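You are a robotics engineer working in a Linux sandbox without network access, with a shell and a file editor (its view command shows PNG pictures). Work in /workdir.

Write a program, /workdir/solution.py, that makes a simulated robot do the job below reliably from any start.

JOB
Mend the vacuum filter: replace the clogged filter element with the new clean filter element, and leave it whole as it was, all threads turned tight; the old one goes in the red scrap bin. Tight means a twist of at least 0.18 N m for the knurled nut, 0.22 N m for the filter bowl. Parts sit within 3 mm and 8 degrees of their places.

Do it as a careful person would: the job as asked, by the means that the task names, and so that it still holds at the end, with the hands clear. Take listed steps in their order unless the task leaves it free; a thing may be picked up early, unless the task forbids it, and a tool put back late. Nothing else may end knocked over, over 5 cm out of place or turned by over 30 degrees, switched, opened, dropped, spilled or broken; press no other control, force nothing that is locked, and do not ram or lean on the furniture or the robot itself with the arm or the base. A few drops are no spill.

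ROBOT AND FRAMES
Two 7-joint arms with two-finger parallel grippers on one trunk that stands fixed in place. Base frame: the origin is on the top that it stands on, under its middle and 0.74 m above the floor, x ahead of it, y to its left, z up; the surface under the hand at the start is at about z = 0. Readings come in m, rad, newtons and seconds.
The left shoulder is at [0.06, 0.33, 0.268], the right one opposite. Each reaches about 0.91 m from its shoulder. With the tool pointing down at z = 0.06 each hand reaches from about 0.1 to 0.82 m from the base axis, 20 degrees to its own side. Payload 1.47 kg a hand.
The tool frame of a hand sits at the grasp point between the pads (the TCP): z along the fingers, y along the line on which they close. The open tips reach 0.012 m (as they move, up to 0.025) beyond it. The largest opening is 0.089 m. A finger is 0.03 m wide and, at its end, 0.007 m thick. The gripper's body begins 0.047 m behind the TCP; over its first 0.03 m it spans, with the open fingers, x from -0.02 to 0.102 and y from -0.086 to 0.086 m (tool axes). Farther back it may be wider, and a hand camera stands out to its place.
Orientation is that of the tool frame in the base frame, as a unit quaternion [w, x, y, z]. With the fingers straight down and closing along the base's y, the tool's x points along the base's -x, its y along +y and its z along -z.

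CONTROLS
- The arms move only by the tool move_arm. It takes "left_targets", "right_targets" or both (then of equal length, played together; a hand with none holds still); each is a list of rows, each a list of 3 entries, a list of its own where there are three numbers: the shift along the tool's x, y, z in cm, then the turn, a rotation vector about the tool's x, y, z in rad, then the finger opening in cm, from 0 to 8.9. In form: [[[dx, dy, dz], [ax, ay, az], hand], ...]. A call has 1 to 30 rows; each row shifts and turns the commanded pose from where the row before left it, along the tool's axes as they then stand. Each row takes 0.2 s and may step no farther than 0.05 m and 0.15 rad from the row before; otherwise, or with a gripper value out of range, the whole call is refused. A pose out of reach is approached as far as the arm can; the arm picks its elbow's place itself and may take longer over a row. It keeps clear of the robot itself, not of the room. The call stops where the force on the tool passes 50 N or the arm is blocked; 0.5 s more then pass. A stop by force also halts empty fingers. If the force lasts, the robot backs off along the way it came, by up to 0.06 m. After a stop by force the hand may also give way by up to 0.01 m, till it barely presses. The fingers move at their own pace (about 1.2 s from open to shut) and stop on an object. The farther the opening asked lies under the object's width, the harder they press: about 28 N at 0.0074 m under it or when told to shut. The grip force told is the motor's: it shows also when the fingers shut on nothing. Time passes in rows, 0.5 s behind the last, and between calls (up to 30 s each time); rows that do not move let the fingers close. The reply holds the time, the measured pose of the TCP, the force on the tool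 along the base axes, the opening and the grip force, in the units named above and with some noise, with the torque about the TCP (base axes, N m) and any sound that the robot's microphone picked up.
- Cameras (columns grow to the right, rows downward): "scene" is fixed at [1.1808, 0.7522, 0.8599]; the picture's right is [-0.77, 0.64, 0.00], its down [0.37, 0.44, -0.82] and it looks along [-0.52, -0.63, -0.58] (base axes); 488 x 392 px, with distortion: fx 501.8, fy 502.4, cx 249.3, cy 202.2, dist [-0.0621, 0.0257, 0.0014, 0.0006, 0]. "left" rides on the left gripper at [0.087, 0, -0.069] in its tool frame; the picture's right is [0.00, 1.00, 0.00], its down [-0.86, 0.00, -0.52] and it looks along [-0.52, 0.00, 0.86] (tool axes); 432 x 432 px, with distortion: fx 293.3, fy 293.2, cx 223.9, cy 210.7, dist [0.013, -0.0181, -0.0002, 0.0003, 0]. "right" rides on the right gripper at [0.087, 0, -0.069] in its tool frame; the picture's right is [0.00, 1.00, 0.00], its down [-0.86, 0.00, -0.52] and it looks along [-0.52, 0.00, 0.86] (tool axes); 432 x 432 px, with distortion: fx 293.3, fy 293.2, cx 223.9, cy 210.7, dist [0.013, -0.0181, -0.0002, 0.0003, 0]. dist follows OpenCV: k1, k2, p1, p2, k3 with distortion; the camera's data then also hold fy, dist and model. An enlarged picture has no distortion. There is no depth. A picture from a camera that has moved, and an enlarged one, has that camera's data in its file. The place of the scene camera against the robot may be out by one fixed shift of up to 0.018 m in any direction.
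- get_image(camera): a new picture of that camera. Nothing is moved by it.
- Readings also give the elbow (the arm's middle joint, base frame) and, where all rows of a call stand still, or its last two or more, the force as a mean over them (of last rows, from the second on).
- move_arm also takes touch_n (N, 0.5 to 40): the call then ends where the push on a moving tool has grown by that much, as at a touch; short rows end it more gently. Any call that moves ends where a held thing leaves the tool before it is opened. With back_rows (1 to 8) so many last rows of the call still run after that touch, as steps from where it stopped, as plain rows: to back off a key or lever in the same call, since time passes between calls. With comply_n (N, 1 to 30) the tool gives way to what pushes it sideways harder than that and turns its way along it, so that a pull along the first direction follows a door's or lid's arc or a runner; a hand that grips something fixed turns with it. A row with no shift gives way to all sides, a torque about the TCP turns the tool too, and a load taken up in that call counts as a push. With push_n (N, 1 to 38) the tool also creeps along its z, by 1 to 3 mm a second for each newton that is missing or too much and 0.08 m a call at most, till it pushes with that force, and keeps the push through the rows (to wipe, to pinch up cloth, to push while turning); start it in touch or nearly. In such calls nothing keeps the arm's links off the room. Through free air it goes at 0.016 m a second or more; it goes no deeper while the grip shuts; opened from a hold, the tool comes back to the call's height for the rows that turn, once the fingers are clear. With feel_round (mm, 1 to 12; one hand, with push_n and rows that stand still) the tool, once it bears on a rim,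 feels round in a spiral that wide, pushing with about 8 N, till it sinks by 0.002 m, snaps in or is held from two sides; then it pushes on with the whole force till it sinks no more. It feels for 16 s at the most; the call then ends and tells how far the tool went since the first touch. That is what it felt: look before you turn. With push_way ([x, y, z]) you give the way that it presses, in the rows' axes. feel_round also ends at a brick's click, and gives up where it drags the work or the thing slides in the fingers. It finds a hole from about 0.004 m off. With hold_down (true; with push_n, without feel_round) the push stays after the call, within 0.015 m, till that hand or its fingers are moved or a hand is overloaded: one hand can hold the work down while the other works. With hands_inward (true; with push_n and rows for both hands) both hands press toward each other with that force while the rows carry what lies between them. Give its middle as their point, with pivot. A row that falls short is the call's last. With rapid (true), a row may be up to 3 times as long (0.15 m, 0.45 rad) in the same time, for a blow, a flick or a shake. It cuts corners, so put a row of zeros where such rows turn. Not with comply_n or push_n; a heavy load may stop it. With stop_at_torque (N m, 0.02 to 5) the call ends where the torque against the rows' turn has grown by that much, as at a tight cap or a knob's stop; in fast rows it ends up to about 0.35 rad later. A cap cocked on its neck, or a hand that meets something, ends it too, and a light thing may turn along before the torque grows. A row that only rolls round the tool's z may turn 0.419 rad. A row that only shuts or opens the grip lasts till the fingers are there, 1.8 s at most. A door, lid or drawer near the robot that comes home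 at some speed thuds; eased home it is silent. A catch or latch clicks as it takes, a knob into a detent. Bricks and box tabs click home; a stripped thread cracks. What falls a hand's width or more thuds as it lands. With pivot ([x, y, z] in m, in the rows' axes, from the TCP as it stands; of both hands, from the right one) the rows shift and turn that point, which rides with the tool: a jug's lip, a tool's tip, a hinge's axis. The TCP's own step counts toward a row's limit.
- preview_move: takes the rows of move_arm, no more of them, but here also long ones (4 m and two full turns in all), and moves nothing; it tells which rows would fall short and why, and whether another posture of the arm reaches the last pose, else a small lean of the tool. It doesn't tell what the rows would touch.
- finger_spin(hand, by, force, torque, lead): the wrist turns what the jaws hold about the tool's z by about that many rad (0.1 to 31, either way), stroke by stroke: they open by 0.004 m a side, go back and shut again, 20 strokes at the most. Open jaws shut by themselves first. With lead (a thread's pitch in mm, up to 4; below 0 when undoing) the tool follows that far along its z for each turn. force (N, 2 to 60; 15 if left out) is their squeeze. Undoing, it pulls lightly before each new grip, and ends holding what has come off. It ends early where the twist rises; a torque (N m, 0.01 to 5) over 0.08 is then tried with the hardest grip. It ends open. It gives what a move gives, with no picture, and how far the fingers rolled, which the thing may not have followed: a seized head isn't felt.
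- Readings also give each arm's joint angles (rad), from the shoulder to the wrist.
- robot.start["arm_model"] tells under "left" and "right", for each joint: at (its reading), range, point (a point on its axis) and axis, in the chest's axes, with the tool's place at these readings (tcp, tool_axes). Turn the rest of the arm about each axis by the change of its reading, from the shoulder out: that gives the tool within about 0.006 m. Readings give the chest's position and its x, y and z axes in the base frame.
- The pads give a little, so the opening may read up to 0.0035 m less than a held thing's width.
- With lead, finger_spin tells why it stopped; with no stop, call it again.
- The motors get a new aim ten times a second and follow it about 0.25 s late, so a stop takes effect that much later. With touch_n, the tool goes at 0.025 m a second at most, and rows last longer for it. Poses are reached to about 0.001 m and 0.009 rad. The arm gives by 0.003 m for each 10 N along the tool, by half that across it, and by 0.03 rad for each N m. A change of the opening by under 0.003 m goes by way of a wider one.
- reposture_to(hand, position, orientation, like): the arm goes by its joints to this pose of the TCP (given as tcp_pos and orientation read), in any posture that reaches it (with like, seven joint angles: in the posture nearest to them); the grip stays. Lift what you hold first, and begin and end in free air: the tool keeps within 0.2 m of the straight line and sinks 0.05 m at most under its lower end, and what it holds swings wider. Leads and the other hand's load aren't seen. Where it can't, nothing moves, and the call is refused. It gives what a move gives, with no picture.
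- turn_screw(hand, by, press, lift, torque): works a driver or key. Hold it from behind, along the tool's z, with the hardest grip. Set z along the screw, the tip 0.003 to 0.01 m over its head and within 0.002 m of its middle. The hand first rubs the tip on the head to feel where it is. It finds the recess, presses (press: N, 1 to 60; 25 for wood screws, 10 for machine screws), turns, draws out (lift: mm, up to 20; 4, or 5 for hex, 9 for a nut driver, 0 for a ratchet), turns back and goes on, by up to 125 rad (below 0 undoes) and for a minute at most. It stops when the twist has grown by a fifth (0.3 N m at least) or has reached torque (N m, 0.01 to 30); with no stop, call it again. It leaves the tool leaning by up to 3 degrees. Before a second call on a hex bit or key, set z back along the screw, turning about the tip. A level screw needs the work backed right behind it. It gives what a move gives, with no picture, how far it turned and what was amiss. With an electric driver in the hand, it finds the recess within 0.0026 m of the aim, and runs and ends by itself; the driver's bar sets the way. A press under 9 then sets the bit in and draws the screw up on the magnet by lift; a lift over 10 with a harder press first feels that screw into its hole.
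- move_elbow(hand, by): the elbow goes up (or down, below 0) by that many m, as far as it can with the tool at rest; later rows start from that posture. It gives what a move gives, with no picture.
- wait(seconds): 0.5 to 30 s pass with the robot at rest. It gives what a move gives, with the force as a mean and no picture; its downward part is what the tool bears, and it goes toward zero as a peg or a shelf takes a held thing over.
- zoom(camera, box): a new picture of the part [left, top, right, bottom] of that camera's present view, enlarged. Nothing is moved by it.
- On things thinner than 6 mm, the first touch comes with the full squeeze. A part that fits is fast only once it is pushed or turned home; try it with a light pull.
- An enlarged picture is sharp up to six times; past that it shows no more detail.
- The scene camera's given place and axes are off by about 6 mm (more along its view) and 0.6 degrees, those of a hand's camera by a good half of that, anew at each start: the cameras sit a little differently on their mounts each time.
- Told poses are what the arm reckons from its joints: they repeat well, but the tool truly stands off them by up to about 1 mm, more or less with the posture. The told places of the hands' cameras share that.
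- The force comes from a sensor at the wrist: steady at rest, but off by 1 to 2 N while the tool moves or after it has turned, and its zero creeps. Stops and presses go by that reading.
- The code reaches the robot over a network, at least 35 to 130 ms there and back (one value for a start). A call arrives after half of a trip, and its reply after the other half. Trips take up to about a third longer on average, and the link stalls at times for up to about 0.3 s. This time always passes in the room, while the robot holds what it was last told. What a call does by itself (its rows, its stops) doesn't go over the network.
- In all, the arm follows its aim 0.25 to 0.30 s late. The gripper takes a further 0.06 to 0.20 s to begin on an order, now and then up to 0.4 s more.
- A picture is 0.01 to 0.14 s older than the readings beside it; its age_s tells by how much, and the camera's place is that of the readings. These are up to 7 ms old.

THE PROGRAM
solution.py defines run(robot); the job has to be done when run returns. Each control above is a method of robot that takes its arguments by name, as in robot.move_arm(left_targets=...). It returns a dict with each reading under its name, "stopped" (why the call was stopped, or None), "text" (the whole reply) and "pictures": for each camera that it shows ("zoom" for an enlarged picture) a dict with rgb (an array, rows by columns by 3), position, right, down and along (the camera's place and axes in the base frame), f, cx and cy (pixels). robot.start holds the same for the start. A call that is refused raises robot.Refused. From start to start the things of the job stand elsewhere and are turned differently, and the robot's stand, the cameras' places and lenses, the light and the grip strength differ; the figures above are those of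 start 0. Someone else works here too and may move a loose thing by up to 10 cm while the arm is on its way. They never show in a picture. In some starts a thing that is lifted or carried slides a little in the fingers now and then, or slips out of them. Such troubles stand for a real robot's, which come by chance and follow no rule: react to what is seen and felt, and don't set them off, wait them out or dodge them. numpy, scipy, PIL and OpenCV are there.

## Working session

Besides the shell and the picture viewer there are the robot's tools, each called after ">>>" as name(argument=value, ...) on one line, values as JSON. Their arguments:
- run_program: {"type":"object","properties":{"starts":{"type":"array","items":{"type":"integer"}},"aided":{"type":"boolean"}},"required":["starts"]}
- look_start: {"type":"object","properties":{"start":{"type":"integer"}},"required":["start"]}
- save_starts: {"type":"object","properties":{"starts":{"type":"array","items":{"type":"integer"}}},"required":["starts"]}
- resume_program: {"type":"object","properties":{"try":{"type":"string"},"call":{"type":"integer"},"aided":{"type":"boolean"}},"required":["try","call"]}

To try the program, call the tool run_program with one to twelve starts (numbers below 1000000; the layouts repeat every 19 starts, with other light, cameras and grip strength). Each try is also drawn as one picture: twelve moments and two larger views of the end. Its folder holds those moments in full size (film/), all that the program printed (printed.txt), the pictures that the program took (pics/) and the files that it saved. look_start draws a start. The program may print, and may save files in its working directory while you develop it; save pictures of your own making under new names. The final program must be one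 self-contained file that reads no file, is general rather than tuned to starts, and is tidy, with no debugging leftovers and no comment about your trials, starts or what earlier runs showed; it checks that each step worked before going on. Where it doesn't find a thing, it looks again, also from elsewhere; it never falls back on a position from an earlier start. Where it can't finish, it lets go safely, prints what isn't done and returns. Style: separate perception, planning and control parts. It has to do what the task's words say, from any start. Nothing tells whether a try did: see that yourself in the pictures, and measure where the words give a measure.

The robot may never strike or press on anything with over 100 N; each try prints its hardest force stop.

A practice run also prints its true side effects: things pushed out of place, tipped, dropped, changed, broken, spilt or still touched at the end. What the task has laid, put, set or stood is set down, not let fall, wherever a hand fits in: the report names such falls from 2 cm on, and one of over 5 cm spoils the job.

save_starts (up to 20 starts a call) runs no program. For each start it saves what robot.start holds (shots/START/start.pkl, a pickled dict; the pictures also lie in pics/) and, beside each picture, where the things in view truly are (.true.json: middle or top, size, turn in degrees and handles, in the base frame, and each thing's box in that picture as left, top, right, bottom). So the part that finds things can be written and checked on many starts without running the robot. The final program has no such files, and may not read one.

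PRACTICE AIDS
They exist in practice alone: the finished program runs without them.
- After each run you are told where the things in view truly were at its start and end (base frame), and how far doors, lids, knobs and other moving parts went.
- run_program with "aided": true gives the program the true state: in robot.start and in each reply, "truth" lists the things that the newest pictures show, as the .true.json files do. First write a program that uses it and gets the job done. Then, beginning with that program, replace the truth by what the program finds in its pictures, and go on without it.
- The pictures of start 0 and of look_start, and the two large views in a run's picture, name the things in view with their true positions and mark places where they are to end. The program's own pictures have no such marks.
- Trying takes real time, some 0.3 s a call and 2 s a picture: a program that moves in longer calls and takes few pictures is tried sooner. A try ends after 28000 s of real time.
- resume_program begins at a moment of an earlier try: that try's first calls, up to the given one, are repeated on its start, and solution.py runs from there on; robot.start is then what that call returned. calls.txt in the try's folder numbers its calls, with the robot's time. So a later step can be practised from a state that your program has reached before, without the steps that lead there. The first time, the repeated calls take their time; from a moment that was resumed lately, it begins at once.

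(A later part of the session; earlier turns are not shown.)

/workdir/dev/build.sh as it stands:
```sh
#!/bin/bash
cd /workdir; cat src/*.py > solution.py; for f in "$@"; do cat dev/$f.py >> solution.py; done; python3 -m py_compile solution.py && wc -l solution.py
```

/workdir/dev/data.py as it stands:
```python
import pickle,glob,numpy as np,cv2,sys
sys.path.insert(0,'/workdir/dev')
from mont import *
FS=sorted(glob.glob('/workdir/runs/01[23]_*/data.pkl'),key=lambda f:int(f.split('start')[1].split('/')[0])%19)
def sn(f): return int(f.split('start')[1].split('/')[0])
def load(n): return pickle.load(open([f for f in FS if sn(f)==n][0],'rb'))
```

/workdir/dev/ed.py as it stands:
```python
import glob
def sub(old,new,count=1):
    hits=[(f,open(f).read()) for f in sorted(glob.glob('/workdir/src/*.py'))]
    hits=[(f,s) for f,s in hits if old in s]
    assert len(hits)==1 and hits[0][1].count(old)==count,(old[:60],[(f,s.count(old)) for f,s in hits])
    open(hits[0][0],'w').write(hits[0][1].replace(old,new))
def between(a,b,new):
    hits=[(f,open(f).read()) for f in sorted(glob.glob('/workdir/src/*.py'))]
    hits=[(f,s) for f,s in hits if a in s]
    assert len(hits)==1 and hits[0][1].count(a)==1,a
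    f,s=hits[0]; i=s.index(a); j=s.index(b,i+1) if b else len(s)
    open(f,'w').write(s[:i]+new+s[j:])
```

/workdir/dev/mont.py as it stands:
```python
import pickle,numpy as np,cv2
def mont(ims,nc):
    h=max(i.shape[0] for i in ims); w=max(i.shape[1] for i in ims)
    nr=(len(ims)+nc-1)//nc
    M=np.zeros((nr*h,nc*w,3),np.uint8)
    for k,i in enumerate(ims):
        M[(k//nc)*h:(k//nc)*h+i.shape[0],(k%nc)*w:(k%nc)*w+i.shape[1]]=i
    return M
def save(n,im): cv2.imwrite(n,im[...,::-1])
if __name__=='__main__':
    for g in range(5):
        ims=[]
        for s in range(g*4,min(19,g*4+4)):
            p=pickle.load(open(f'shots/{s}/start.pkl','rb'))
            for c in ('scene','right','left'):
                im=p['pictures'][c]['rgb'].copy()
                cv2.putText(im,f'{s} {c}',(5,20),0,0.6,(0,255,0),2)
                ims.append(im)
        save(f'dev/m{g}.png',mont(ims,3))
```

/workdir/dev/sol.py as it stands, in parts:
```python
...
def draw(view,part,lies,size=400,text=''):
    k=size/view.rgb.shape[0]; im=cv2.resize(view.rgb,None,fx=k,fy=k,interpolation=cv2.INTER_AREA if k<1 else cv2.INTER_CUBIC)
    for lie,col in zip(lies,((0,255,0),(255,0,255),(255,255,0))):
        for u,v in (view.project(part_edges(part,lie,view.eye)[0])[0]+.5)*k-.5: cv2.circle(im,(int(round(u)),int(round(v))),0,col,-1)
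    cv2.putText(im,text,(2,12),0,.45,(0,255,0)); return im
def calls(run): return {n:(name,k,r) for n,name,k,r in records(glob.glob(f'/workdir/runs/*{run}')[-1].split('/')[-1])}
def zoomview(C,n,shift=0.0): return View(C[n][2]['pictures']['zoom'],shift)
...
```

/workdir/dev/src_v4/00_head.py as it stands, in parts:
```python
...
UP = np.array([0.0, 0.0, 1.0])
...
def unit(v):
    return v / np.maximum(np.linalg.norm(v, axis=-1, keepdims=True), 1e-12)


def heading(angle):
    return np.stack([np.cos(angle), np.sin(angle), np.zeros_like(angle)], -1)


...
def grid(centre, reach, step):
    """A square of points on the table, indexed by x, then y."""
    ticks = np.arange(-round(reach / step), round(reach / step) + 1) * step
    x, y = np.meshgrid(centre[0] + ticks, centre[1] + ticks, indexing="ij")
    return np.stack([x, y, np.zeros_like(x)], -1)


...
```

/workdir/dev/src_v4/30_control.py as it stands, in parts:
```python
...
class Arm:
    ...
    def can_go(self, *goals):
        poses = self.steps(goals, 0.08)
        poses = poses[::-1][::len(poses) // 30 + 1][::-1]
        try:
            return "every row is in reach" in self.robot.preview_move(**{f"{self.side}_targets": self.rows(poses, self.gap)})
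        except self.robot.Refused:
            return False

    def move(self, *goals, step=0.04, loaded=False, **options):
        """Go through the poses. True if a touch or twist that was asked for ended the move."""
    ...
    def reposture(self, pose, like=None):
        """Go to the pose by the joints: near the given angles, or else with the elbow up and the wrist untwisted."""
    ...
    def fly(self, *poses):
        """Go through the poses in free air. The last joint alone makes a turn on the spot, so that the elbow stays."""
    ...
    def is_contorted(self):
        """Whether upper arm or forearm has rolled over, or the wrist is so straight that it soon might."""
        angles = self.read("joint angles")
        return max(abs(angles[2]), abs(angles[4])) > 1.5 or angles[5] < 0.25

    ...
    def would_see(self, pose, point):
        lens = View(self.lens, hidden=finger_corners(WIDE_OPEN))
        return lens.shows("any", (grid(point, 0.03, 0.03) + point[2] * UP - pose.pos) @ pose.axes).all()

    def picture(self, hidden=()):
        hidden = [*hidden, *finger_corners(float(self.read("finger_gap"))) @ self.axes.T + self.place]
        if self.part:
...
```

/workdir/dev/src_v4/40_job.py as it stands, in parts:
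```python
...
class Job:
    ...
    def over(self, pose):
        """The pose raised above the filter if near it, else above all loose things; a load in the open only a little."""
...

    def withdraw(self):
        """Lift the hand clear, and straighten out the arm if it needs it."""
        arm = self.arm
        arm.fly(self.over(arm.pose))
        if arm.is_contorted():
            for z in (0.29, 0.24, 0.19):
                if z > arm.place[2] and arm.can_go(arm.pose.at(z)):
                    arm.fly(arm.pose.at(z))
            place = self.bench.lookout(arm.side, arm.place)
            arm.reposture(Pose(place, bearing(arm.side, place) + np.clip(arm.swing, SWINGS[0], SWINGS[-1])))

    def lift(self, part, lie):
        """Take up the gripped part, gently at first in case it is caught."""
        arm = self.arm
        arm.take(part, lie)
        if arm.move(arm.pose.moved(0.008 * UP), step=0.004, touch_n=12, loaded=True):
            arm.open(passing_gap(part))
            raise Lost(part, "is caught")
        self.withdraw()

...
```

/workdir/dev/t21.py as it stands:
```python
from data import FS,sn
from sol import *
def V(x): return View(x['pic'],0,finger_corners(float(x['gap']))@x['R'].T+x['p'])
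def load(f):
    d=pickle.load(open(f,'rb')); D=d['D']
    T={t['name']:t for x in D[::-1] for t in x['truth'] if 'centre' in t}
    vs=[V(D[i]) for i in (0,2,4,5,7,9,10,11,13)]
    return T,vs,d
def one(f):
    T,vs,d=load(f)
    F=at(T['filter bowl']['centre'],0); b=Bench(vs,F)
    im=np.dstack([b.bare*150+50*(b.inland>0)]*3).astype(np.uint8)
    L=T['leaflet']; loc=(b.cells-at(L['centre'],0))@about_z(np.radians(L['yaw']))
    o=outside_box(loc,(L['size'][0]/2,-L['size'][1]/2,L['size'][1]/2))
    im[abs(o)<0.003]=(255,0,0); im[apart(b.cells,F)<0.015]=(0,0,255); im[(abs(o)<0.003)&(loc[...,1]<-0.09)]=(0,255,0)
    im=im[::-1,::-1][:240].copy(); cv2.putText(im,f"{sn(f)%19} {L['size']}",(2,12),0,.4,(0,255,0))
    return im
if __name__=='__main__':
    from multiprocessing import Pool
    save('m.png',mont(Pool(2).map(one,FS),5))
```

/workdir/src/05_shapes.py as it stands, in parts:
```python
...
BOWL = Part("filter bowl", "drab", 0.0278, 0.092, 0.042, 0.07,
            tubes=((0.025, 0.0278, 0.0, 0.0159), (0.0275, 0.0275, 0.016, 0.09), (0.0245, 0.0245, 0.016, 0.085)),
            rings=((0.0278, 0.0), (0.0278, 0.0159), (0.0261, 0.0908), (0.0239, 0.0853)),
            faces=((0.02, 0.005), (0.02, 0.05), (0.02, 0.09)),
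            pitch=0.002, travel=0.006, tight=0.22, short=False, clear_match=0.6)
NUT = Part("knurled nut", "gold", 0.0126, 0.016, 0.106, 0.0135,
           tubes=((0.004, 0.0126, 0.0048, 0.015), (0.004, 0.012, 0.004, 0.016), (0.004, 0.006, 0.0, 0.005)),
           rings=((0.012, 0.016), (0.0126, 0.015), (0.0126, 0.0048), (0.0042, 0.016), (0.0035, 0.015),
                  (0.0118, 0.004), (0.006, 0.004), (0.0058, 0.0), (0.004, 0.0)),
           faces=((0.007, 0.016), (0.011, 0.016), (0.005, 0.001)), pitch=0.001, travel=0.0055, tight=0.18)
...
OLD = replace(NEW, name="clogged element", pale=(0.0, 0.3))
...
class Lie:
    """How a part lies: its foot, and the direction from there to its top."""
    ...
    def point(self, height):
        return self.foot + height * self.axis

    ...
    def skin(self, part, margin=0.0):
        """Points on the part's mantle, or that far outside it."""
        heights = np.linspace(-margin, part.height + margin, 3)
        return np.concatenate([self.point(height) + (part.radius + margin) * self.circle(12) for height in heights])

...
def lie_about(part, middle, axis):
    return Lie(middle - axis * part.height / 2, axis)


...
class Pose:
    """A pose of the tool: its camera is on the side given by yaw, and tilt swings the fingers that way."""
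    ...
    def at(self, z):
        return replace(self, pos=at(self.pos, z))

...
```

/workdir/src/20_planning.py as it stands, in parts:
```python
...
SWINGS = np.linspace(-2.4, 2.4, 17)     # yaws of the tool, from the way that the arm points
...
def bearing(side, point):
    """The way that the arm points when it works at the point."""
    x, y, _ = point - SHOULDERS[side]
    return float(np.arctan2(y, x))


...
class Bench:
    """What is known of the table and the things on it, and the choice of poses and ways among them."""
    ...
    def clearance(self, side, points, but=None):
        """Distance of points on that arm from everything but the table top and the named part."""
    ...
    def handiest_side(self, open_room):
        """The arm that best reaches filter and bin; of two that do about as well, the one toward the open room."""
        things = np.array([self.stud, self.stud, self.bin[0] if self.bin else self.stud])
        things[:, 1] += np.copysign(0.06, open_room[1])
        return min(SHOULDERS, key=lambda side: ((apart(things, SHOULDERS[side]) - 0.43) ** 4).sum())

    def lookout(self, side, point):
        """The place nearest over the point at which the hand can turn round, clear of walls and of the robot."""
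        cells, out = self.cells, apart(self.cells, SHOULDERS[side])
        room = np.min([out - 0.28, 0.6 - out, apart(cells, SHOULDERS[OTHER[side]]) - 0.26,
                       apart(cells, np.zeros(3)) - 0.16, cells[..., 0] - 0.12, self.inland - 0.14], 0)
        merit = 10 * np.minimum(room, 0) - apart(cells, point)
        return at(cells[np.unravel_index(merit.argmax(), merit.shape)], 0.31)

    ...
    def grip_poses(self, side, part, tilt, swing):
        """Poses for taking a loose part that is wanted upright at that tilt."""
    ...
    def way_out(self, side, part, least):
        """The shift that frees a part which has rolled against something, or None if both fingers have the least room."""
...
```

```bash
cd /workdir/dev && cat > e41.py <<'EOF'
from ed import *
between('''    def withdraw(self):''','''    def lift(self''','''    def straighten(self):
        """Bring a contorted arm back to its usual posture, from the first of a few raised poses that allows it."""
        arm = self.arm
        for z in (0.29, 0.24, 0.19):
            if arm.is_contorted() and z > arm.place[2] and arm.can_go(arm.pose.at(z)):
                arm.fly(arm.pose.at(z))
        place = self.bench.lookout(arm.side, arm.place)
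        way = bearing(arm.side, place)
        for start in (arm.pose, replace(arm.pose, tilt=0.0), Pose(place, way + arm.swing), Pose(place, way)):
            if arm.is_contorted() and arm.can_go(start):
                arm.move(start)
                with suppress(arm.robot.Refused):
                    arm.reposture(Pose(place, way + np.clip(arm.swing, SWINGS[0], SWINGS[-1])))

    def withdraw(self):
        """Lift the hand clear. If it is empty, straighten the arm as well."""
        self.arm.fly(self.over(self.arm.pose))
        if not self.arm.part:
            self.straighten()

''')
sub('''WIDE_OPEN))
        self.withdraw()

    def stand_clear''','''WIDE_OPEN))
        self.withdraw()
        self.straighten()

    def stand_clear''')
EOF
python3 e41.py; cat > t26.py <<'EOF'
from t21 import *
# way_out over many lies
def one(f):
    T,vs,d=load(f); F=at(T['filter bowl']['centre'],0); b=Bench(vs,F); side=b.handiest_side(np.array([1,1.,0]))
    b.fitted=[]
    k=1400; c=(F+b.bin[0])/2; im=np.full((600,600,3),255,np.uint8)
    P=lambda p:(int(300-(p[1]-c[1])*k),int(300-(p[0]-c[0])*k))
    g=grid(c,0.214,1/k); cl=b.clearance(side,g+0.01*UP)[::-1,::-1][:600,:600]; im[cl<0]=(200,200,200)
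    rng=np.random.default_rng(1); n=0
    while n<14:
        part=(OLD,BOWL,NUT)[n%3]; m=at(c+rng.uniform(-.2,.2,3),part.radius); lie=lie_about(part,m,heading(rng.uniform(0,6.28)))
        r=b.clearance(side,lie.skin(part)).min()
        if not -0.008<r<0.006: continue
        n+=1; b.loose={part:lie}; s=b.way_out(side,part,0.006); a=unit(np.cross(lie.axis,UP))*part.radius
        cv2.polylines(im,[np.array([P(x) for x in (lie.foot+a,lie.foot-a,lie.point(part.height)-a,lie.point(part.height)+a)])],True,(0,0,255) if s is None else (255,0,0))
        if s is not None: cv2.arrowedLine(im,P(m),P(m+s),(0,140,0),2)
        o=b.grip_poses(side,part,0,0); cv2.putText(im,f'{1e3*o[0][0]:.0f}' if o else 'x',P(m),0,.4,(0,0,0))
    return im
from multiprocessing import Pool
save('m.png',mont(Pool(2).map(one,FS[2:8]),3))
EOF
time python3 t26.py
```

```text
real	0m10.840s
user	0m18.684s
sys	0m0.876s
```

View /workdir/dev/m.png

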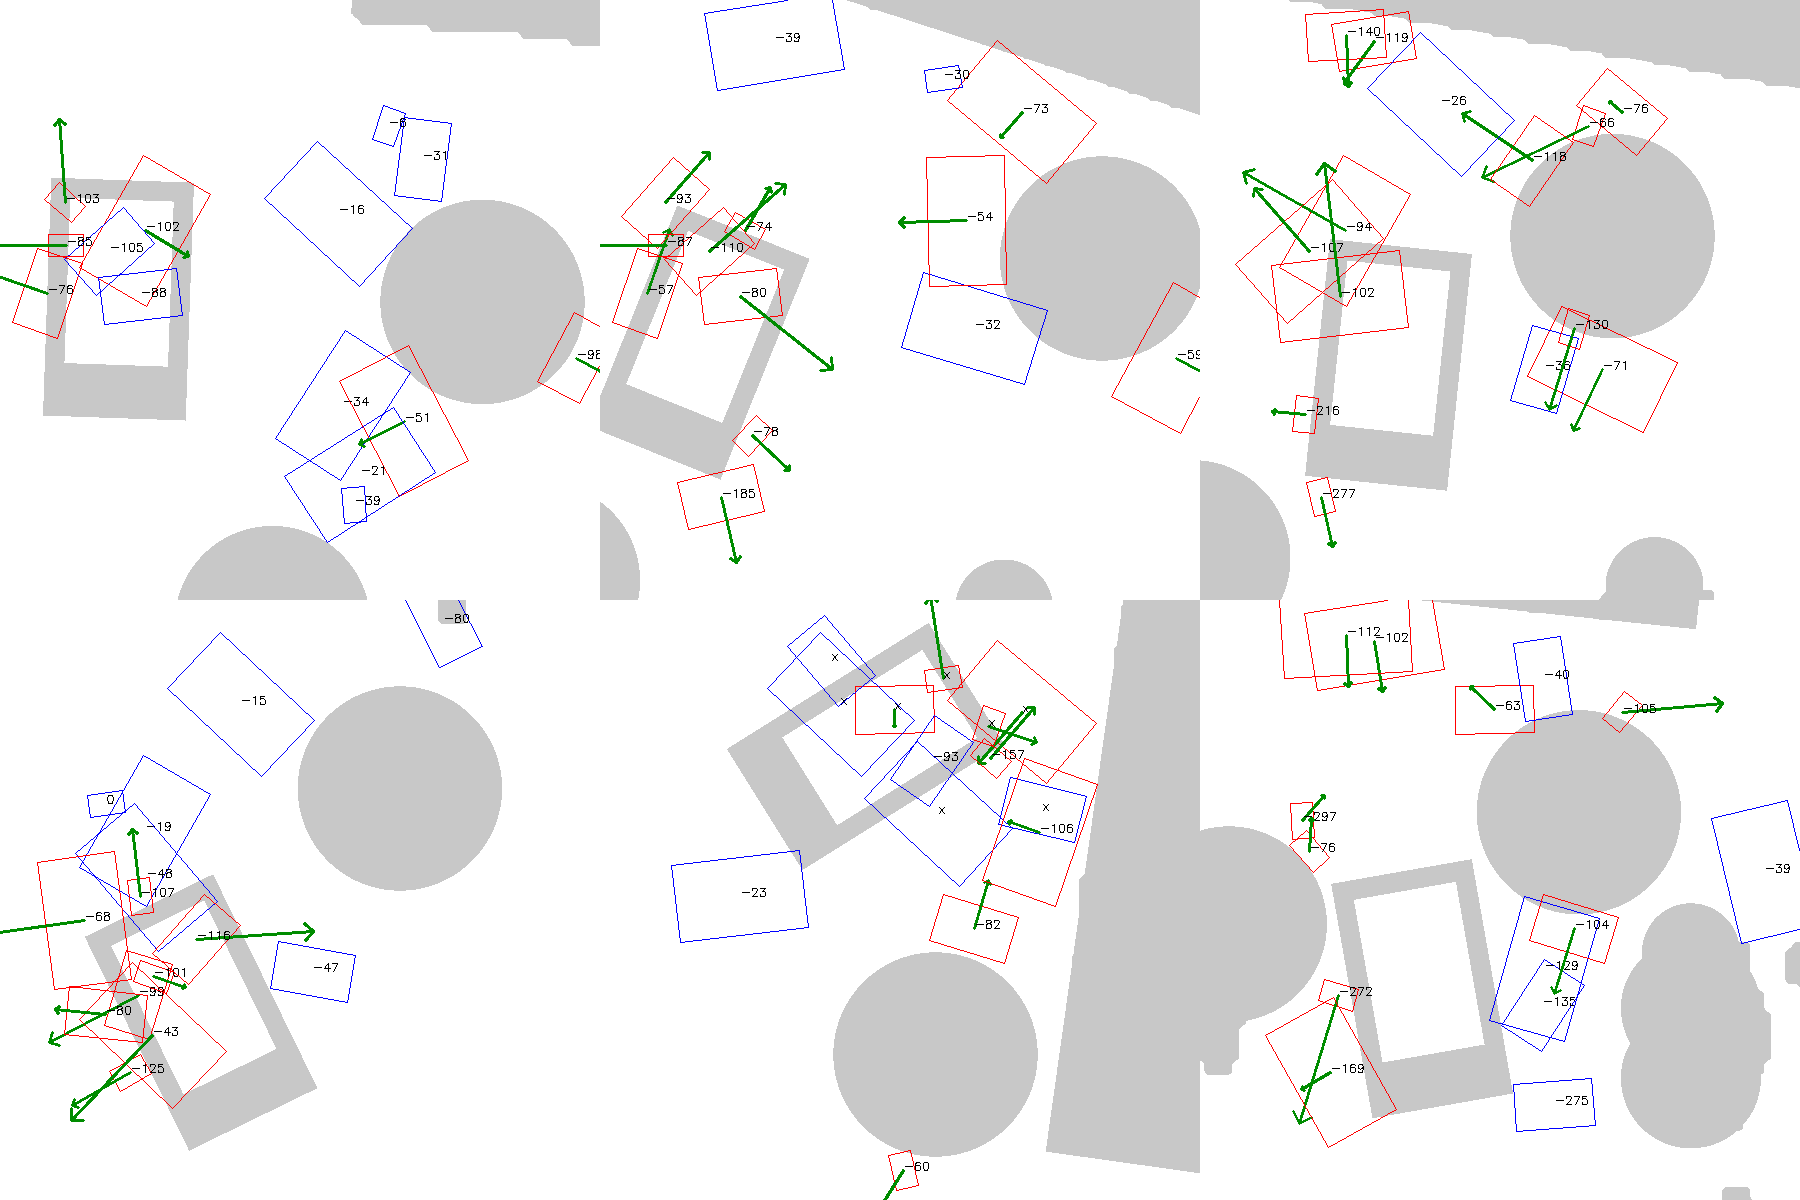

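```bash
cd /workdir && dev/build.sh wrap && df -h /workdir | tail -1
```

```text
1826 solution.py
/dev/vda        252G  7.4G   74G  10% /
```

>>> run_program(starts=[228,229,230,231,232,233,234,235,236,237,238,239])

```text
start 228: the program ran to its end; ended at 545 s after 335 calls; force stops 0; side effects: none; picture: runs/035_start228/film.png
truly, at the start (base frame, m): clean filter element middle [0.459, -0.031, 0.028], turned 105.0 degrees; baffle cap middle [0.58, -0.04, 0.1], turned 180.0 degrees; knurled nut middle [0.58, -0.04, 0.114], turned 180.0 degrees; filter bowl middle [0.58, -0.04, 0.088], turned 180.0 degrees; clogged filter element middle [0.58, -0.04, 0.07], turned -180.0 degrees; leaflet middle [0.621, -0.278, 0.133], turned -173.0 degrees
truly, at the end (base frame, m): clean filter element middle [0.58, -0.04, 0.07], turned 120.0 degrees; baffle cap middle [0.58, -0.04, 0.1], turned -132.0 degrees; knurled nut middle [0.58, -0.04, 0.114], turned -3.0 degrees; filter bowl middle [0.58, -0.04, 0.088], turned -49.0 degrees; clogged filter element middle [0.702, 0.072, 0.031], turned 103.0 degrees; red scrap bin top [0.705, 0.075, 0.003], turned 162.0 degrees; red scrap bin middle [0.709, 0.088, 0.038], turned 162.0 degrees; leaflet middle [0.621, -0.278, 0.133], turned -173.0 degrees
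The element is changed, nut and bowl are tight, and the old element is in the bin.

start 229: the program ran to its end; ended at 547 s after 330 calls; force stops 0; side effects: none; picture: runs/035_start229/film.png
truly, at the start (base frame, m): clean filter element middle [0.527, 0.042, 0.028], turned -81.0 degrees; baffle cap middle [0.58, -0.04, 0.1], turned 180.0 degrees; knurled nut middle [0.58, -0.04, 0.114], turned 180.0 degrees; filter bowl middle [0.58, -0.04, 0.088], turned 180.0 degrees; clogged filter element middle [0.58, -0.04, 0.07], turned -180.0 degrees; leaflet middle [0.691, -0.272, 0.133], turned -162.0 degrees
truly, at the end (base frame, m): clean filter element middle [0.58, -0.04, 0.07], turned -86.0 degrees; baffle cap middle [0.581, -0.04, 0.1], turned -178.0 degrees; knurled nut middle [0.58, -0.04, 0.114], turned 24.0 degrees; filter bowl middle [0.58, -0.04, 0.088], turned -46.0 degrees; clogged filter element middle [0.729, -0.011, 0.031], turned 85.0 degrees; red scrap bin top [0.726, -0.014, 0.003], turned -163.0 degrees; red scrap bin middle [0.722, -0.002, 0.038], turned -163.0 degrees; leaflet middle [0.691, -0.272, 0.133], turned -162.0 degrees
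The element is changed, nut and bowl are tight, and the old element is in the bin.

start 230: the program ran to its end; ended at 569 s after 359 calls; force stops 0; side effects: none; picture: runs/035_start230/film.png
truly, at the start (base frame, m): clean filter element middle [0.191, -0.025, 0.028], turned 159.0 degrees; baffle cap middle [0.29, 0.18, 0.1], turned -90.0 degrees; knurled nut middle [0.29, 0.18, 0.114], turned -90.0 degrees; filter bowl middle [0.29, 0.18, 0.088], turned -90.0 degrees; clogged filter element middle [0.29, 0.18, 0.07], turned -90.0 degrees; red scrap bin top [0.301, 0.442, 0.003], turned -91.0 degrees; leaflet middle [0.561, 0.056, 0.133], turned -95.0 degrees; red scrap bin middle [0.288, 0.443, 0.038], turned -91.0 degrees
truly, at the end (base frame, m): clean filter element middle [0.29, 0.18, 0.07], turned 116.0 degrees; baffle cap middle [0.29, 0.179, 0.1], turned 79.0 degrees; knurled nut middle [0.29, 0.18, 0.114], turned 98.0 degrees; filter bowl middle [0.29, 0.18, 0.088], turned 60.0 degrees; clogged filter element middle [0.307, 0.445, 0.031], turned -13.0 degrees; red scrap bin top [0.301, 0.442, 0.003], turned -91.0 degrees; leaflet middle [0.561, 0.056, 0.133], turned -95.0 degrees; red scrap bin middle [0.288, 0.443, 0.038], turned -91.0 degrees
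The element is changed, nut and bowl are tight, and the old element is in the bin.

start 231: the program ran to its end; ended at 560 s after 349 calls; force stops 0; side effects: none; picture: runs/035_start231/film.png
truly, at the start (base frame, m): clean filter element middle [0.163, -0.254, 0.028], turned -131.0 degrees; baffle cap middle [0.29, -0.07, 0.1], turned -90.0 degrees; knurled nut middle [0.29, -0.07, 0.114], turned -90.0 degrees; filter bowl middle [0.29, -0.07, 0.088], turned -90.0 degrees; clogged filter element middle [0.29, -0.07, 0.07], turned -90.0 degrees; leaflet middle [0.546, 0.027, 0.133], turned -109.0 degrees; red scrap bin middle [0.227, 0.222, 0.038], turned -117.0 degrees
truly, at the end (base frame, m): clean filter element middle [0.29, -0.07, 0.07], turned -119.0 degrees; baffle cap middle [0.29, -0.07, 0.1], turned -90.0 degrees; knurled nut middle [0.29, -0.07, 0.114], turned 120.0 degrees; filter bowl middle [0.29, -0.07, 0.088], turned 51.0 degrees; clogged filter element middle [0.246, 0.21, 0.031], turned 156.0 degrees; red scrap bin top [0.238, 0.216, 0.003], turned -117.0 degrees; leaflet middle [0.546, 0.027, 0.133], turned -109.0 degrees; red scrap bin middle [0.227, 0.222, 0.038], turned -117.0 degrees
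The element is changed, nut and bowl are tight, and the old element is in the bin.

start 232: the program ran to its end; ended at 739 s after 450 calls; force stops 0; side effects: none; picture: runs/035_start232/film.png
truly, at the start (base frame, m): clean filter element middle [0.244, -0.21, 0.028], turned -163.0 degrees; baffle cap middle [0.29, 0.03, 0.1], turned -90.0 degrees; knurled nut middle [0.29, 0.03, 0.114], turned -90.0 degrees; filter bowl middle [0.29, 0.03, 0.088], turned -90.0 degrees; clogged filter element middle [0.29, 0.03, 0.07], turned -90.0 degrees; leaflet middle [0.522, 0.07, 0.133], turned -100.0 degrees; red scrap bin middle [0.192, 0.195, 0.038], turned -99.0 degrees
truly, at the end (base frame, m): clean filter element middle [0.29, 0.03, 0.07], turned -137.0 degrees; baffle cap middle [0.29, 0.03, 0.1], turned 161.0 degrees; knurled nut middle [0.29, 0.03, 0.114], turned -155.0 degrees; filter bowl middle [0.29, 0.03, 0.088], turned 59.0 degrees; clogged filter element middle [0.209, 0.193, 0.031], turned -28.0 degrees; red scrap bin top [0.205, 0.193, 0.003], turned -99.0 degrees; leaflet middle [0.522, 0.07, 0.133], turned -100.0 degrees; red scrap bin middle [0.192, 0.195, 0.038], turned -99.0 degrees
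!! put_on the knurled nut slipped out of the fingers
The element is changed, nut and bowl are tight, and the old element is in the bin.

start 233: the program ran to its end; ended at 527 s after 322 calls; force stops 0; side effects: none; picture: runs/035_start233/film.png
truly, at the start (base frame, m): clean filter element middle [0.519, -0.107, 0.028], turned 29.0 degrees; baffle cap middle [0.39, -0.07, 0.1], turned -90.0 degrees; knurled nut middle [0.39, -0.07, 0.114], turned -90.0 degrees; filter bowl middle [0.39, -0.07, 0.088], turned -90.0 degrees; clogged filter element middle [0.39, -0.07, 0.07], turned -90.0 degrees; red scrap bin top [0.239, 0.077, 0.003], turned -62.0 degrees; red scrap bin middle [0.227, 0.071, 0.038], turned -62.0 degrees; leaflet middle [0.679, 0.005, 0.133], turned -83.0 degrees
truly, at the end (base frame, m): clean filter element middle [0.39, -0.07, 0.07], turned 42.0 degrees; baffle cap middle [0.39, -0.07, 0.1], turned -88.0 degrees; knurled nut middle [0.39, -0.07, 0.114], turned 132.0 degrees; filter bowl middle [0.39, -0.07, 0.088], turned 58.0 degrees; clogged filter element middle [0.244, 0.077, 0.031], turned -141.0 degrees; red scrap bin top [0.239, 0.077, 0.003], turned -62.0 degrees; red scrap bin middle [0.227, 0.071, 0.038], turned -62.0 degrees; leaflet middle [0.679, 0.005, 0.133], turned -83.0 degrees
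The element is changed, nut and bowl are tight, and the old element is in the bin.

start 234: the program ran to its end; ended at 528 s after 324 calls; force stops 0; side effects: none; picture: runs/035_start234/film.png
truly, at the start (base frame, m): clean filter element middle [0.441, 0.005, 0.028], turned 81.0 degrees; baffle cap middle [0.58, -0.04, 0.1], turned 180.0 degrees; knurled nut middle [0.58, -0.04, 0.114], turned 180.0 degrees; filter bowl middle [0.58, -0.04, 0.088], turned 180.0 degrees; clogged filter element middle [0.58, -0.04, 0.07], turned -180.0 degrees; red scrap bin top [0.809, -0.001, 0.003], turned -149.0 degrees
truly, at the end (base frame, m): clean filter element middle [0.58, -0.04, 0.07], turned 86.0 degrees; baffle cap middle [0.58, -0.039, 0.1], turned -178.0 degrees; knurled nut middle [0.58, -0.04, 0.114], turned -175.0 degrees; filter bowl middle [0.58, -0.04, 0.088], turned -51.0 degrees; clogged filter element middle [0.792, 0.026, 0.031], turned 152.0 degrees; red scrap bin top [0.809, -0.001, 0.003], turned -149.0 degrees; leaflet middle [0.703, -0.243, 0.133], turned 171.0 degrees; red scrap bin middle [0.803, 0.01, 0.038], turned -149.0 degrees
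The element is changed, nut and bowl are tight, and the old element is in the bin.

start 235: the program ran to its end; ended at 733 s after 438 calls; force stops 0; side effects: none; picture: runs/035_start235/film.png
truly, at the start (base frame, m): clean filter element middle [0.031, -0.082, 0.028], turned 27.0 degrees; baffle cap middle [0.14, 0.08, 0.1], turned -90.0 degrees; knurled nut middle [0.14, 0.08, 0.114], turned -90.0 degrees; filter bowl middle [0.14, 0.08, 0.088], turned -90.0 degrees; clogged filter element middle [0.14, 0.08, 0.07], turned -90.0 degrees; leaflet middle [0.39, 0.2, 0.133], turned -96.0 degrees
truly, at the end (base frame, m): clean filter element middle [0.14, 0.08, 0.07], turned -96.0 degrees; baffle cap middle [0.14, 0.08, 0.1], turned 111.0 degrees; knurled nut middle [0.14, 0.08, 0.114], turned -2.0 degrees; filter bowl middle [0.14, 0.08, 0.088], turned 59.0 degrees; clogged filter element middle [0.028, 0.206, 0.031], turned 146.0 degrees; red scrap bin top [0.021, 0.201, 0.003], turned -82.0 degrees; red scrap bin middle [0.008, 0.199, 0.038], turned -82.0 degrees; leaflet middle [0.39, 0.2, 0.133], turned -96.0 degrees
!! pick_up the clogged element is not where it was
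The element is changed, nut and bowl are tight, and the old element is in the bin.

start 236: the program ran to its end; ended at 544 s after 340 calls; force stops 0; side effects: none; picture: runs/035_start236/film.png
truly, at the start (base frame, m): clean filter element middle [0.192, -0.131, 0.028], turned -73.0 degrees; baffle cap middle [0.24, -0.02, 0.1], turned -90.0 degrees; knurled nut middle [0.24, -0.02, 0.114], turned -90.0 degrees; filter bowl middle [0.24, -0.02, 0.088], turned -90.0 degrees; clogged filter element middle [0.24, -0.02, 0.07], turned -90.0 degrees; red scrap bin top [0.236, 0.164, 0.003], turned -112.0 degrees; leaflet middle [0.471, -0.115, 0.133], turned -88.0 degrees; red scrap bin middle [0.224, 0.169, 0.038], turned -112.0 degrees
truly, at the end (base frame, m): clean filter element middle [0.24, -0.02, 0.07], turned -70.0 degrees; baffle cap middle [0.24, -0.02, 0.1], turned -90.0 degrees; knurled nut middle [0.24, -0.02, 0.114], turned 108.0 degrees; filter bowl middle [0.24, -0.02, 0.088], turned 53.0 degrees; clogged filter element middle [0.241, 0.164, 0.031], turned -159.0 degrees; red scrap bin top [0.236, 0.164, 0.003], turned -112.0 degrees; leaflet middle [0.471, -0.115, 0.133], turned -88.0 degrees; red scrap bin middle [0.224, 0.169, 0.038], turned -112.0 degrees
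The element is changed, nut and bowl are tight, and the old element is in the bin.

start 237: the program ran to its end; ended at 548 s after 315 calls; force stops 0; side effects: none; picture: runs/035_start237/film.png
truly, at the start (base frame, m): clean filter element middle [0.12, -0.118, 0.028], turned 5.0 degrees; baffle cap middle [0.226, -0.042, 0.1], turned -135.0 degrees; knurled nut middle [0.226, -0.042, 0.114], turned -135.0 degrees; filter bowl middle [0.226, -0.042, 0.088], turned -135.0 degrees; clogged filter element middle [0.226, -0.042, 0.07], turned -135.0 degrees; red scrap bin top [0.353, 0.044, 0.003], turned -174.0 degrees; red scrap bin middle [0.351, 0.057, 0.038], turned -174.0 degrees; leaflet middle [0.393, -0.265, 0.133], turned -143.0 degrees
truly, at the end (base frame, m): clean filter element middle [0.226, -0.043, 0.07], turned 17.0 degrees; baffle cap middle [0.227, -0.043, 0.1], turned -151.0 degrees; knurled nut middle [0.226, -0.042, 0.114], turned 70.0 degrees; filter bowl middle [0.226, -0.042, 0.088], turned 10.0 degrees; clogged filter element middle [0.352, 0.037, 0.031], turned -153.0 degrees; red scrap bin top [0.353, 0.044, 0.003], turned -174.0 degrees; red scrap bin middle [0.351, 0.057, 0.038], turned -174.0 degrees; leaflet middle [0.393, -0.265, 0.133], turned -143.0 degrees
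The element is changed, nut and bowl are tight, and the old element is in the bin.

start 238: the program ran to its end; ended at 538 s after 323 calls; force stops 0; side effects: none; picture: runs/035_start238/film.png
truly, at the start (base frame, m): clean filter element middle [0.24, -0.178, 0.028], turned 14.0 degrees; baffle cap middle [0.29, -0.07, 0.1], turned -90.0 degrees; knurled nut middle [0.29, -0.07, 0.114], turned -90.0 degrees; filter bowl middle [0.29, -0.07, 0.088], turned -90.0 degrees; clogged filter element middle [0.29, -0.07, 0.07], turned -90.0 degrees; red scrap bin middle [0.215, 0.152, 0.038], turned -90.0 degrees; leaflet middle [0.52, -0.075, 0.133], turned -108.0 degrees
truly, at the end (base frame, m): clean filter element middle [0.29, -0.07, 0.07], turned 23.0 degrees; baffle cap middle [0.29, -0.07, 0.1], turned -65.0 degrees; knurled nut middle [0.29, -0.07, 0.114], turned 121.0 degrees; filter bowl middle [0.29, -0.07, 0.088], turned 61.0 degrees; clogged filter element middle [0.235, 0.152, 0.031], turned 178.0 degrees; red scrap bin top [0.228, 0.152, 0.003], turned -90.0 degrees; leaflet middle [0.52, -0.075, 0.133], turned -108.0 degrees; red scrap bin middle [0.215, 0.152, 0.038], turned -90.0 degrees
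The element is changed, nut and bowl are tight, and the old element is in the bin.

start 239: the program ran to its end; ended at 555 s after 337 calls; force stops 0; side effects: none; picture: runs/035_start239/film.png
truly, at the start (base frame, m): clean filter element middle [0.1, -0.097, 0.028], turned -174.0 degrees; baffle cap middle [0.297, 0.028, 0.1], turned -135.0 degrees; knurled nut middle [0.297, 0.028, 0.114], turned -135.0 degrees; filter bowl middle [0.297, 0.028, 0.088], turned -135.0 degrees; clogged filter element middle [0.297, 0.028, 0.07], turned -135.0 degrees; red scrap bin top [0.432, 0.267, 0.003], turned -164.0 degrees; red scrap bin middle [0.428, 0.28, 0.038], turned -164.0 degrees; leaflet middle [0.445, -0.168, 0.133], turned -115.0 degrees
truly, at the end (base frame, m): clean filter element middle [0.297, 0.028, 0.07], turned -146.0 degrees; baffle cap middle [0.297, 0.028, 0.1], turned -152.0 degrees; knurled nut middle [0.297, 0.028, 0.114], turned 55.0 degrees; filter bowl middle [0.297, 0.028, 0.088], turned -1.0 degrees; clogged filter element middle [0.434, 0.257, 0.031], turned -178.0 degrees; leaflet middle [0.445, -0.168, 0.133], turned -115.0 degrees; red scrap bin middle [0.428, 0.28, 0.038], turned -164.0 degrees
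!! put_on the knurled nut slipped out of the fingers
The element is changed, nut and bowl are tight, and the old element is in the bin.
```

```bash
cd /workdir; for r in 232 239 235; do echo == $r; grep -n '^!!' -B14 -A14 runs/035_start$r/log.txt | grep -v -E "zoom|get_image" | cut -c1-200 | sed 's/ q \[.*el / el /' ; done
```

```text
== 232
355-  = fit_near [knurled nut] [0.8453,Lie[ 307.1 -108.5    0. ][0. 0. 1.]] 0.2s
356-    219 376.6 r move_arm 1  [ 307.7 -108.8  125.4] F [-2.1, 0.9, -2.0] Tz -0.01 gap 0.0444 0.1 el 0.02 
357-    220 381.2 r move_arm 20 {'touch_n': 4} [ 307.  -108.8   27.3] F [0.2, -0.2, 0.1] Tz 0.0 gap 0.0444 0.1 el 0.0 
359-  = fit_near [knurled nut] [0.9411,Lie[ 307.4 -109.     0. ][-0.  0.  1.]] 0.1s
360-    222 382.8 r move_arm 1  [ 307.1 -108.6   27.7] F [0.2, 0.2, 0.1] Tz 0.0 gap 0.0252 25.7 el -0.0 
361->> lift [knurled nut,Lie[ 307.4 -109.     0. ][0. 0. 1.]]
362->> take [knurled nut,Lie[ 307.4 -109.     0. ][0. 0. 1.]]
363-  = grip Lie[-0.5 -0.  27.7][ 0.  0. -1.]
364-    223 383.8 r move_arm 2 {'touch_n': 12} [ 307.  -109.    34.9] F [-0.2, -0.2, -0.6] Tz 0.0 gap 0.0252 25.4 el 0.0 
365-    224 384.6 r move_arm 1  [ 306.6 -107.8   45.2] F [-0.2, -0.3, -0.5] Tz 0.0 gap 0.0252 25.5 el 0.01 
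366->> put_on []
367-  = reachable [[0.0250,Pose[288.7  30.  139.2],3.40,0.00]] [0.0250,Pose[288.7  30.  139.2],3.40,0.00] 0.2s
368-    226 387.2 r move_arm 8  [297.8 -38.9 129.5] F [-0.9, -0.3, 0.1] Tz 0.0 gap 0.0151 0.1 el 0.02 {'heard': 'thud'}
369:!! put_on Lost('the knurled nut slipped out of the fingers')
370-    227 388.0 r move_arm 1  [298.6 -38.1 130.6] F [-0.7, 0.3, 0.2] Tz 0.0 gap 0.0151 0.0 el 0.02 {'stopped': '1 (right hand): the held thing left the tool'}
371-    228 389.0 r move_arm 2  [297.3 -39.5 163.2] F [0.0, -0.7, -0.3] Tz 0.0 gap 0.0151 0.1 el 0.02 
372->> straighten []
373->> straighten []
374->> locate [knurled nut]
375-    229 391.6 r move_arm 9  [306.2 -90.3 309.9] F [-1.3, 0.6, -0.6] Tz -0.01 gap 0.0883 0.1 el 0.02 
377-    231 394.9 r reposture_t 0 {'hand': 'right', 'position': [0.305, -0.09, 0.31], 'orientation': [0.0, 0.9258397759264609, 0.3779162728865227, 0.0], 'like': [0.602, -0.464, 0.134, 2.243, 0.066, 1.
379-    233 398.1 r reposture_t 0 {'hand': 'right', 'position': [0.305, -0.09, 0.31], 'orientation': [0.0, 0.7884844199192671, -0.6150547289018897, 0.0], 'like': [0.583, -0.468, 0.152, 2.246, 0.072, 1
381-  = suspects [[.,.,.]] [[ 0.3528 -0.0832  0.01  ],[0.2891 0.0302 0.124 ],[ 0.0808 -0.0152  0.03  ]] 0.8s
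382->> examine [knurled nut,[ 0.3528 -0.0832  0.01  ]]
383-    235 401.3 r move_arm 7  [354.9 -85.2 170.8] F [0.8, -0.8, 1.4] Tz 0.01 gap 0.0883 0.1 el 0.01 
== 239
333-    211 358.1 l move_arm 1  [165.6  68.6 124.7] F [-1.3, 0.0, -0.2] Tz -0.02 gap 0.0443 0.2 el -0.05 
334-    212 362.7 l move_arm 20 {'touch_n': 4} [165.6  68.9  26.4] F [0.0, -0.1, 0.2] Tz 0.0 gap 0.0443 0.0 el -0.02 
336-  = fit_near [knurled nut] [0.9520,Lie[166.7  68.4  -0. ][ 0. -0.  1.]] 0.2s
337-    214 363.9 l move_arm 1 {'touch_n': 4} [166.9  68.2  26.5] F [0.3, 0.4, -0.1] Tz -0.01 gap 0.0443 0.0 el -0.02 
338-    215 365.4 l move_arm 1  [167.2  68.5  26.5] F [0.0, 0.1, 0.1] Tz 0.0 gap 0.0251 25.2 el -0.02 
339->> lift [knurled nut,Lie[166.7  68.4   0. ][0. 0. 1.]]
340->> take [knurled nut,Lie[166.7  68.4   0. ][0. 0. 1.]]
341-  = grip Lie[-0.3 -0.  26.5][ 0.  0. -1.]
342-    216 366.5 l move_arm 2 {'touch_n': 12} [167.1  67.4  35.3] F [0.1, -0.2, -0.3] Tz -0.02 gap 0.0251 24.3 el -0.02 
343-    217 367.4 l move_arm 1  [166.6  68.4  43.9] F [0.0, 0.2, -0.4] Tz 0.0 gap 0.0251 25.1 el -0.03 
344->> put_on []
345-  = reachable [[0.0250,Pose[297.2  29.6 138. ],1.50,0.00]] [0.0250,Pose[297.2  29.6 138. ],1.50,0.00] 0.0s
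346-    219 369.6 l move_arm 12  [198.7  58.9 140.3] F [-0.1, 0.3, -0.4] Tz 0.0 gap 0.0151 0.0 el -0.04 {'stopped': '8 (left hand): the held thing left the tool'
347:!! put_on Lost('the knurled nut slipped out of the fingers')
348->> straighten []
349->> straighten []
350->> locate [knurled nut]
351-    220 372.1 l move_arm 8  [200.3  59.6 309.5] F [0.7, 0.0, 0.2] Tz -0.01 gap 0.0888 0.1 el -0.04 
353-    222 375.6 l reposture_t 0 {'hand': 'left', 'position': [0.19999999999999998, 0.06, 0.31], 'orientation': [0.0, 0.8544931727214092, -0.5194626240380533, 0.0], 'like': [0.86, -0.609, 0.173, 2.34
355-    224 378.9 l reposture_t 0 {'hand': 'left', 'position': [0.19999999999999998, 0.06, 0.31], 'orientation': [-0.0, 0.025422881551302224, 0.9996767863132705, 0.0], 'like': [0.883, -0.611, 0.157, 2
357-  = suspects [[.,.,.]] [[0.1667 0.0669 0.01  ],[0.2972 0.0294 0.124 ]] 0.6s
358->> examine [knurled nut,[0.1667 0.0669 0.01  ]]
359-    226 381.8 l move_arm 6  [164.7  65.3 170.7] F [-6.2, -0.3, -0.3] Tz -0.09 gap 0.0888 0.1 el -0.04 
361-    228 382.9 l move_arm 1  [164.6  65.9 194.1] F [-6.0, -0.6, -0.5] Tz -0.09 gap 0.0888 0.1 el -0.04 
== 235
310-    211 340.6 r move_arm 8  [ 367.7 -270.4  329.6] F [-0.4, 0.3, -0.5] Tz -0.02 gap 0.089 0.0 el -0.02 
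311-    212 343.7 r reposture_t 0 {'hand': 'right', 'position': [0.36749999999999994, -0.27, 0.33], 'orientation': [0.0, 0.995361891983438, 0.09620137206480235, 0.0], 'like': [0.349, -0.571, -0.115, 2
312-    213 345.2 r move_arm 4  [ 419.7 -330.9  330.2] F [-0.2, 0.2, -0.1] Tz 0.0 gap 0.089 0.0 el -0.03 
313-    214 347.6 r move_arm 9  [ 279.5 -329.8  629.7] F [0.0, 0.2, -0.2] Tz -0.01 gap 0.089 0.0 el -0.01 
314-  = reachable [[0.0247,Pose[ 313.4 -212.2   56.7],-0.54,-0.45]] [0.0247,Pose[ 313.4 -212.2   56.7],-0.54,-0.45] 0.1s
315-  = reachable [[0.0247,Pose[ 313.4 -212.2   56.7],-0.54,-0.45]] [0.0247,Pose[ 313.4 -212.2   56.7],-0.54,-0.45] 0.1s
316-    217 356.2 l move_arm 30  [425.   36.7 354. ] F [0.6, 0.5, -1.0] Tz 0.17 gap 0.0528 0.0 el 0.03 
317-    218 361.2 l move_arm 22  [ 314.5 -211.4  127.1] F [0.7, 0.2, -0.5] Tz 0.16 gap 0.0528 0.0 el 0.06 
319-  = fit_near [clogged element] [0.8973,Lie[ 310.3 -210.9   55.3][ 0. -0. -1.]] 0.2s
320-    220 362.2 l move_arm 1  [ 314.  -211.5  127.4] F [1.0, 0.4, -0.6] Tz 0.18 gap 0.0528 0.0 el 0.06 
321-    221 365.8 l move_arm 15 {'touch_n': 4} [ 313.8 -211.    57.2] F [0.3, 0.3, -0.2] Tz 0.04 gap 0.0528 0.0 el 0.07 
323-  = fit_near [clogged element] [0.1293,Lie[ 293.1 -209.8   54. ][-0.  0. -1.]] 0.2s
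324:!! pick_up Lost('the clogged element is not where it was')
325-    223 367.1 l move_arm 2  [ 312.8 -210.9  127.8] F [-0.4, 0.4, -0.7] Tz 0.01 gap 0.0528 0.1 el 0.06 
326->> straighten []
327->> straighten []
328->> locate [clogged element]
329-    224 373.8 l move_arm 30  [374.6 255.3 331.3] F [-0.7, 0.2, -0.6] Tz 0.02 gap 0.0528 0.0 el -0.03 
330-    225 376.4 l move_arm 10  [400.9 449.7 331.7] F [-1.3, 0.2, -1.0] Tz 0.0 gap 0.0528 0.2 el 0.01 
331-    226 377.2 l reposture_t 0 {'hand': 'left', 'position': [0.4009, 0.4497, 0.3317], 'orientation': [0.0, 0.9857803066156655, 0.16803924270456702, 0.0], 'like': [-0.218, -0.398, -0.094, 2.133, -0.
332-    227 379.6 l move_arm 9  [267.5 402.5 629.5] F [-0.9, 0.8, -1.4] Tz 0.01 gap 0.0528 0.1 el 0.01 
333-    228 382.9 r move_arm 12  [ 297.2 -269.9  309.8] F [-0.1, 0.1, -0.2] Tz 0.0 gap 0.089 0.0 el -0.03 
334-    229 386.0 r reposture_t 0 {'hand': 'right', 'position': [0.2975, -0.27, 0.31], 'orientation': [-0.0, -0.6008174230475654, 0.7993862796936678, 0.0], 'like': [0.391, -0.827, -0.091, 2.47, -0.07,
335-    230 387.4 r move_arm 4  [ 315.5 -209.7  310.2] F [-0.1, 0.8, -0.4] Tz -0.01 gap 0.089 0.1 el -0.01 
337-    232 390.8 r reposture_t 0 {'hand': 'right', 'position': [0.31499999999999995, -0.21, 0.31], 'orientation': [0.0, 0.9759146228541188, 0.2181528108906759, 0.0], 'like': [0.518, -0.679, -0.052, 2
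```

```bash
cd /workdir && sed -n '351,385p' runs/035_start239/log.txt | sed "s/{'hand.*like[^}]*}//" | cut -c1-220; cd dev; cat > t27.py <<'EOF'
from sol import *
C=calls('035_start235')
ims=[]
for n,l in ((219,Lie(np.array([310.3,-210.9,55.3])/1e3,-UP)),(222,Lie(np.array([293.1,-209.8,54.])/1e3,-UP))):
    ims.append(draw(zoomview(C,n),OLD,[l,Lie(np.array([310.3,-210.9,55.3])/1e3,-UP)],600,str(n)))
save('m.png',mont(ims,2))
EOF
python3 t27.py
```

```text
    220 372.1 l move_arm 8  [200.3  59.6 309.5] F [0.7, 0.0, 0.2] Tz -0.01 gap 0.0888 0.1 q [ 0.9 -0.6  0.2  2.3  0.1  1.4  2. ] el -0.04 
    221 get_image {'camera': 'left'}
    222 375.6 l reposture_t 0  [200.   59.8 309.8] F [0.3, 0.1, -0.1] Tz 0.0 gap 0.0888 0.1 q [ 0.9 -0.6  0.2  2.3  0.1  1.4 -0.1] el -0.03 
    223 get_image {'camera': 'left'}
    224 378.9 l reposture_t 0  [199.8  59.9 309.7] F [-5.8, -0.5, -0.5] Tz -0.08 gap 0.0888 0.1 q [ 0.9 -0.6  0.1  2.3  0.1  1.4 -2.2] el -0.03 
    225 get_image {'camera': 'left'}
  = suspects [[.,.,.]] [[0.1667 0.0669 0.01  ],[0.2972 0.0294 0.124 ]] 0.6s
>> examine [knurled nut,[0.1667 0.0669 0.01  ]]
    226 381.8 l move_arm 6  [164.7  65.3 170.7] F [-6.2, -0.3, -0.3] Tz -0.09 gap 0.0888 0.1 q [ 1.  -0.6  0.2  2.7  0.1  1.  -2.2] el -0.04 
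    227 zoom {'camera': 'left', 'box': [172, 112, 264, 204]}
    228 382.9 l move_arm 1  [164.6  65.9 194.1] F [-6.0, -0.6, -0.5] Tz -0.09 gap 0.0888 0.1 q [ 1.  -0.6  0.2  2.7  0.1  1.1 -2.2] el -0.04 
    229 386.1 l reposture_t 0  [165.1  65.3 193.3] F [0.1, -0.1, 0.2] Tz 0.0 gap 0.0888 0.1 q [ 1.  -0.6  0.2  2.7  0.1  1.1 -0.1] el -0.04 
    230 387.0 l move_arm 1  [165.1  64.8 170.2] F [0.0, 0.2, 0.4] Tz 0.01 gap 0.0888 0.1 q [ 1.  -0.6  0.2  2.7  0.1  1.  -0.1] el -0.04 
    231 zoom {'camera': 'left', 'box': [167, 111, 259, 203]}
    232 388.1 l move_arm 1  [164.8  65.7 194.3] F [0.2, 0.0, 0.1] Tz -0.01 gap 0.0888 0.2 q [ 1.  -0.6  0.2  2.7  0.1  1.1 -0.1] el -0.04 
    233 391.2 l reposture_t 0  [165.1  65.8 193.8] F [0.7, -0.1, 0.0] Tz 0.0 gap 0.0888 0.0 q [ 0.9 -0.6  0.2  2.7  0.2  1.1  2. ] el -0.04 
    234 392.1 l move_arm 1  [165.5  65.4 169.7] F [0.5, 0.4, -0.2] Tz 0.01 gap 0.0888 0.0 q [ 0.9 -0.6  0.2  2.7  0.2  1.   2. ] el -0.04 
    235 zoom {'camera': 'left', 'box': [169, 107, 262, 200]}
  = fit_anyhow [knurled nut] [0.9196,Lie[167.1  68.6   0. ][-0. -0.  1.]] 1.2s
  = examine [knurled nut] [0.9196,Lie[167.1  68.6   0. ][-0. -0.  1.]] 1.7s
>> install [knurled nut]
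>> fetch [knurled nut,left,0.0000]
>> pick_up [knurled nut,left,0.0000]
  = reachable [[0.0248,Pose[167.1  68.6  26.5],1.22,0.00]] [0.0248,Pose[167.1  68.6  26.5],1.22,0.00] 0.0s
  = reachable [[0.0248,Pose[167.1  68.6  26.5],1.22,0.00]] [0.0248,Pose[167.1  68.6  26.5],1.22,0.00] 0.0s
    238 397.7 l move_arm 5  [167.   68.9 125. ] F [0.1, 0.1, 0.1] Tz 0.0 gap 0.0443 0.1 q [ 0.9 -0.5  0.3  2.8  0.2  0.8  2.2] el -0.05 
    239 zoom {'camera': 'left', 'box': [156, 122, 271, 237]}
  = fit_near [knurled nut] [0.9144,Lie[166.6  68.2   0. ][-0. -0.  1.]] 0.2s
    240 398.9 l move_arm 1  [166.   68.4 125. ] F [0.2, -0.1, 0.2] Tz 0.0 gap 0.0443 0.0 q [ 0.9 -0.5  0.3  2.8  0.2  0.8  2.2] el -0.05 
    241 403.6 l move_arm 20 {'touch_n': 4} [166.6  68.   26.2] F [0.0, 0.2, -0.2] Tz 0.0 gap 0.0443 0.0 q [ 0.8 -0.1  0.4  2.9  0.2  0.4  2.3] el -0.02 
    242 zoom {'camera': 'left', 'box': [139, 222, 269, 352]}
  = fit_near [knurled nut] [0.9499,Lie[167.6  68.1  -0. ][-0. -0.  1.]] 0.2s
    243 404.9 l move_arm 1 {'touch_n': 4} [167.   68.9  27.7] F [-0.1, 0.1, 0.1] Tz 0.0 gap 0.0443 0.2 q [ 0.8 -0.2  0.4  2.9  0.2  0.4  2.3] el -0.02 
    244 406.3 l move_arm 1  [167.1  68.8  27.4] F [-0.3, -0.1, 0.0] Tz 0.0 gap 0.0251 25.5 q [ 0.8 -0.2  0.4  2.9  0.2  0.4  2.3] el -0.02 
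>> lift [knurled nut,Lie[167.6  68.1   0. ][-0. -0.  1.]]
```

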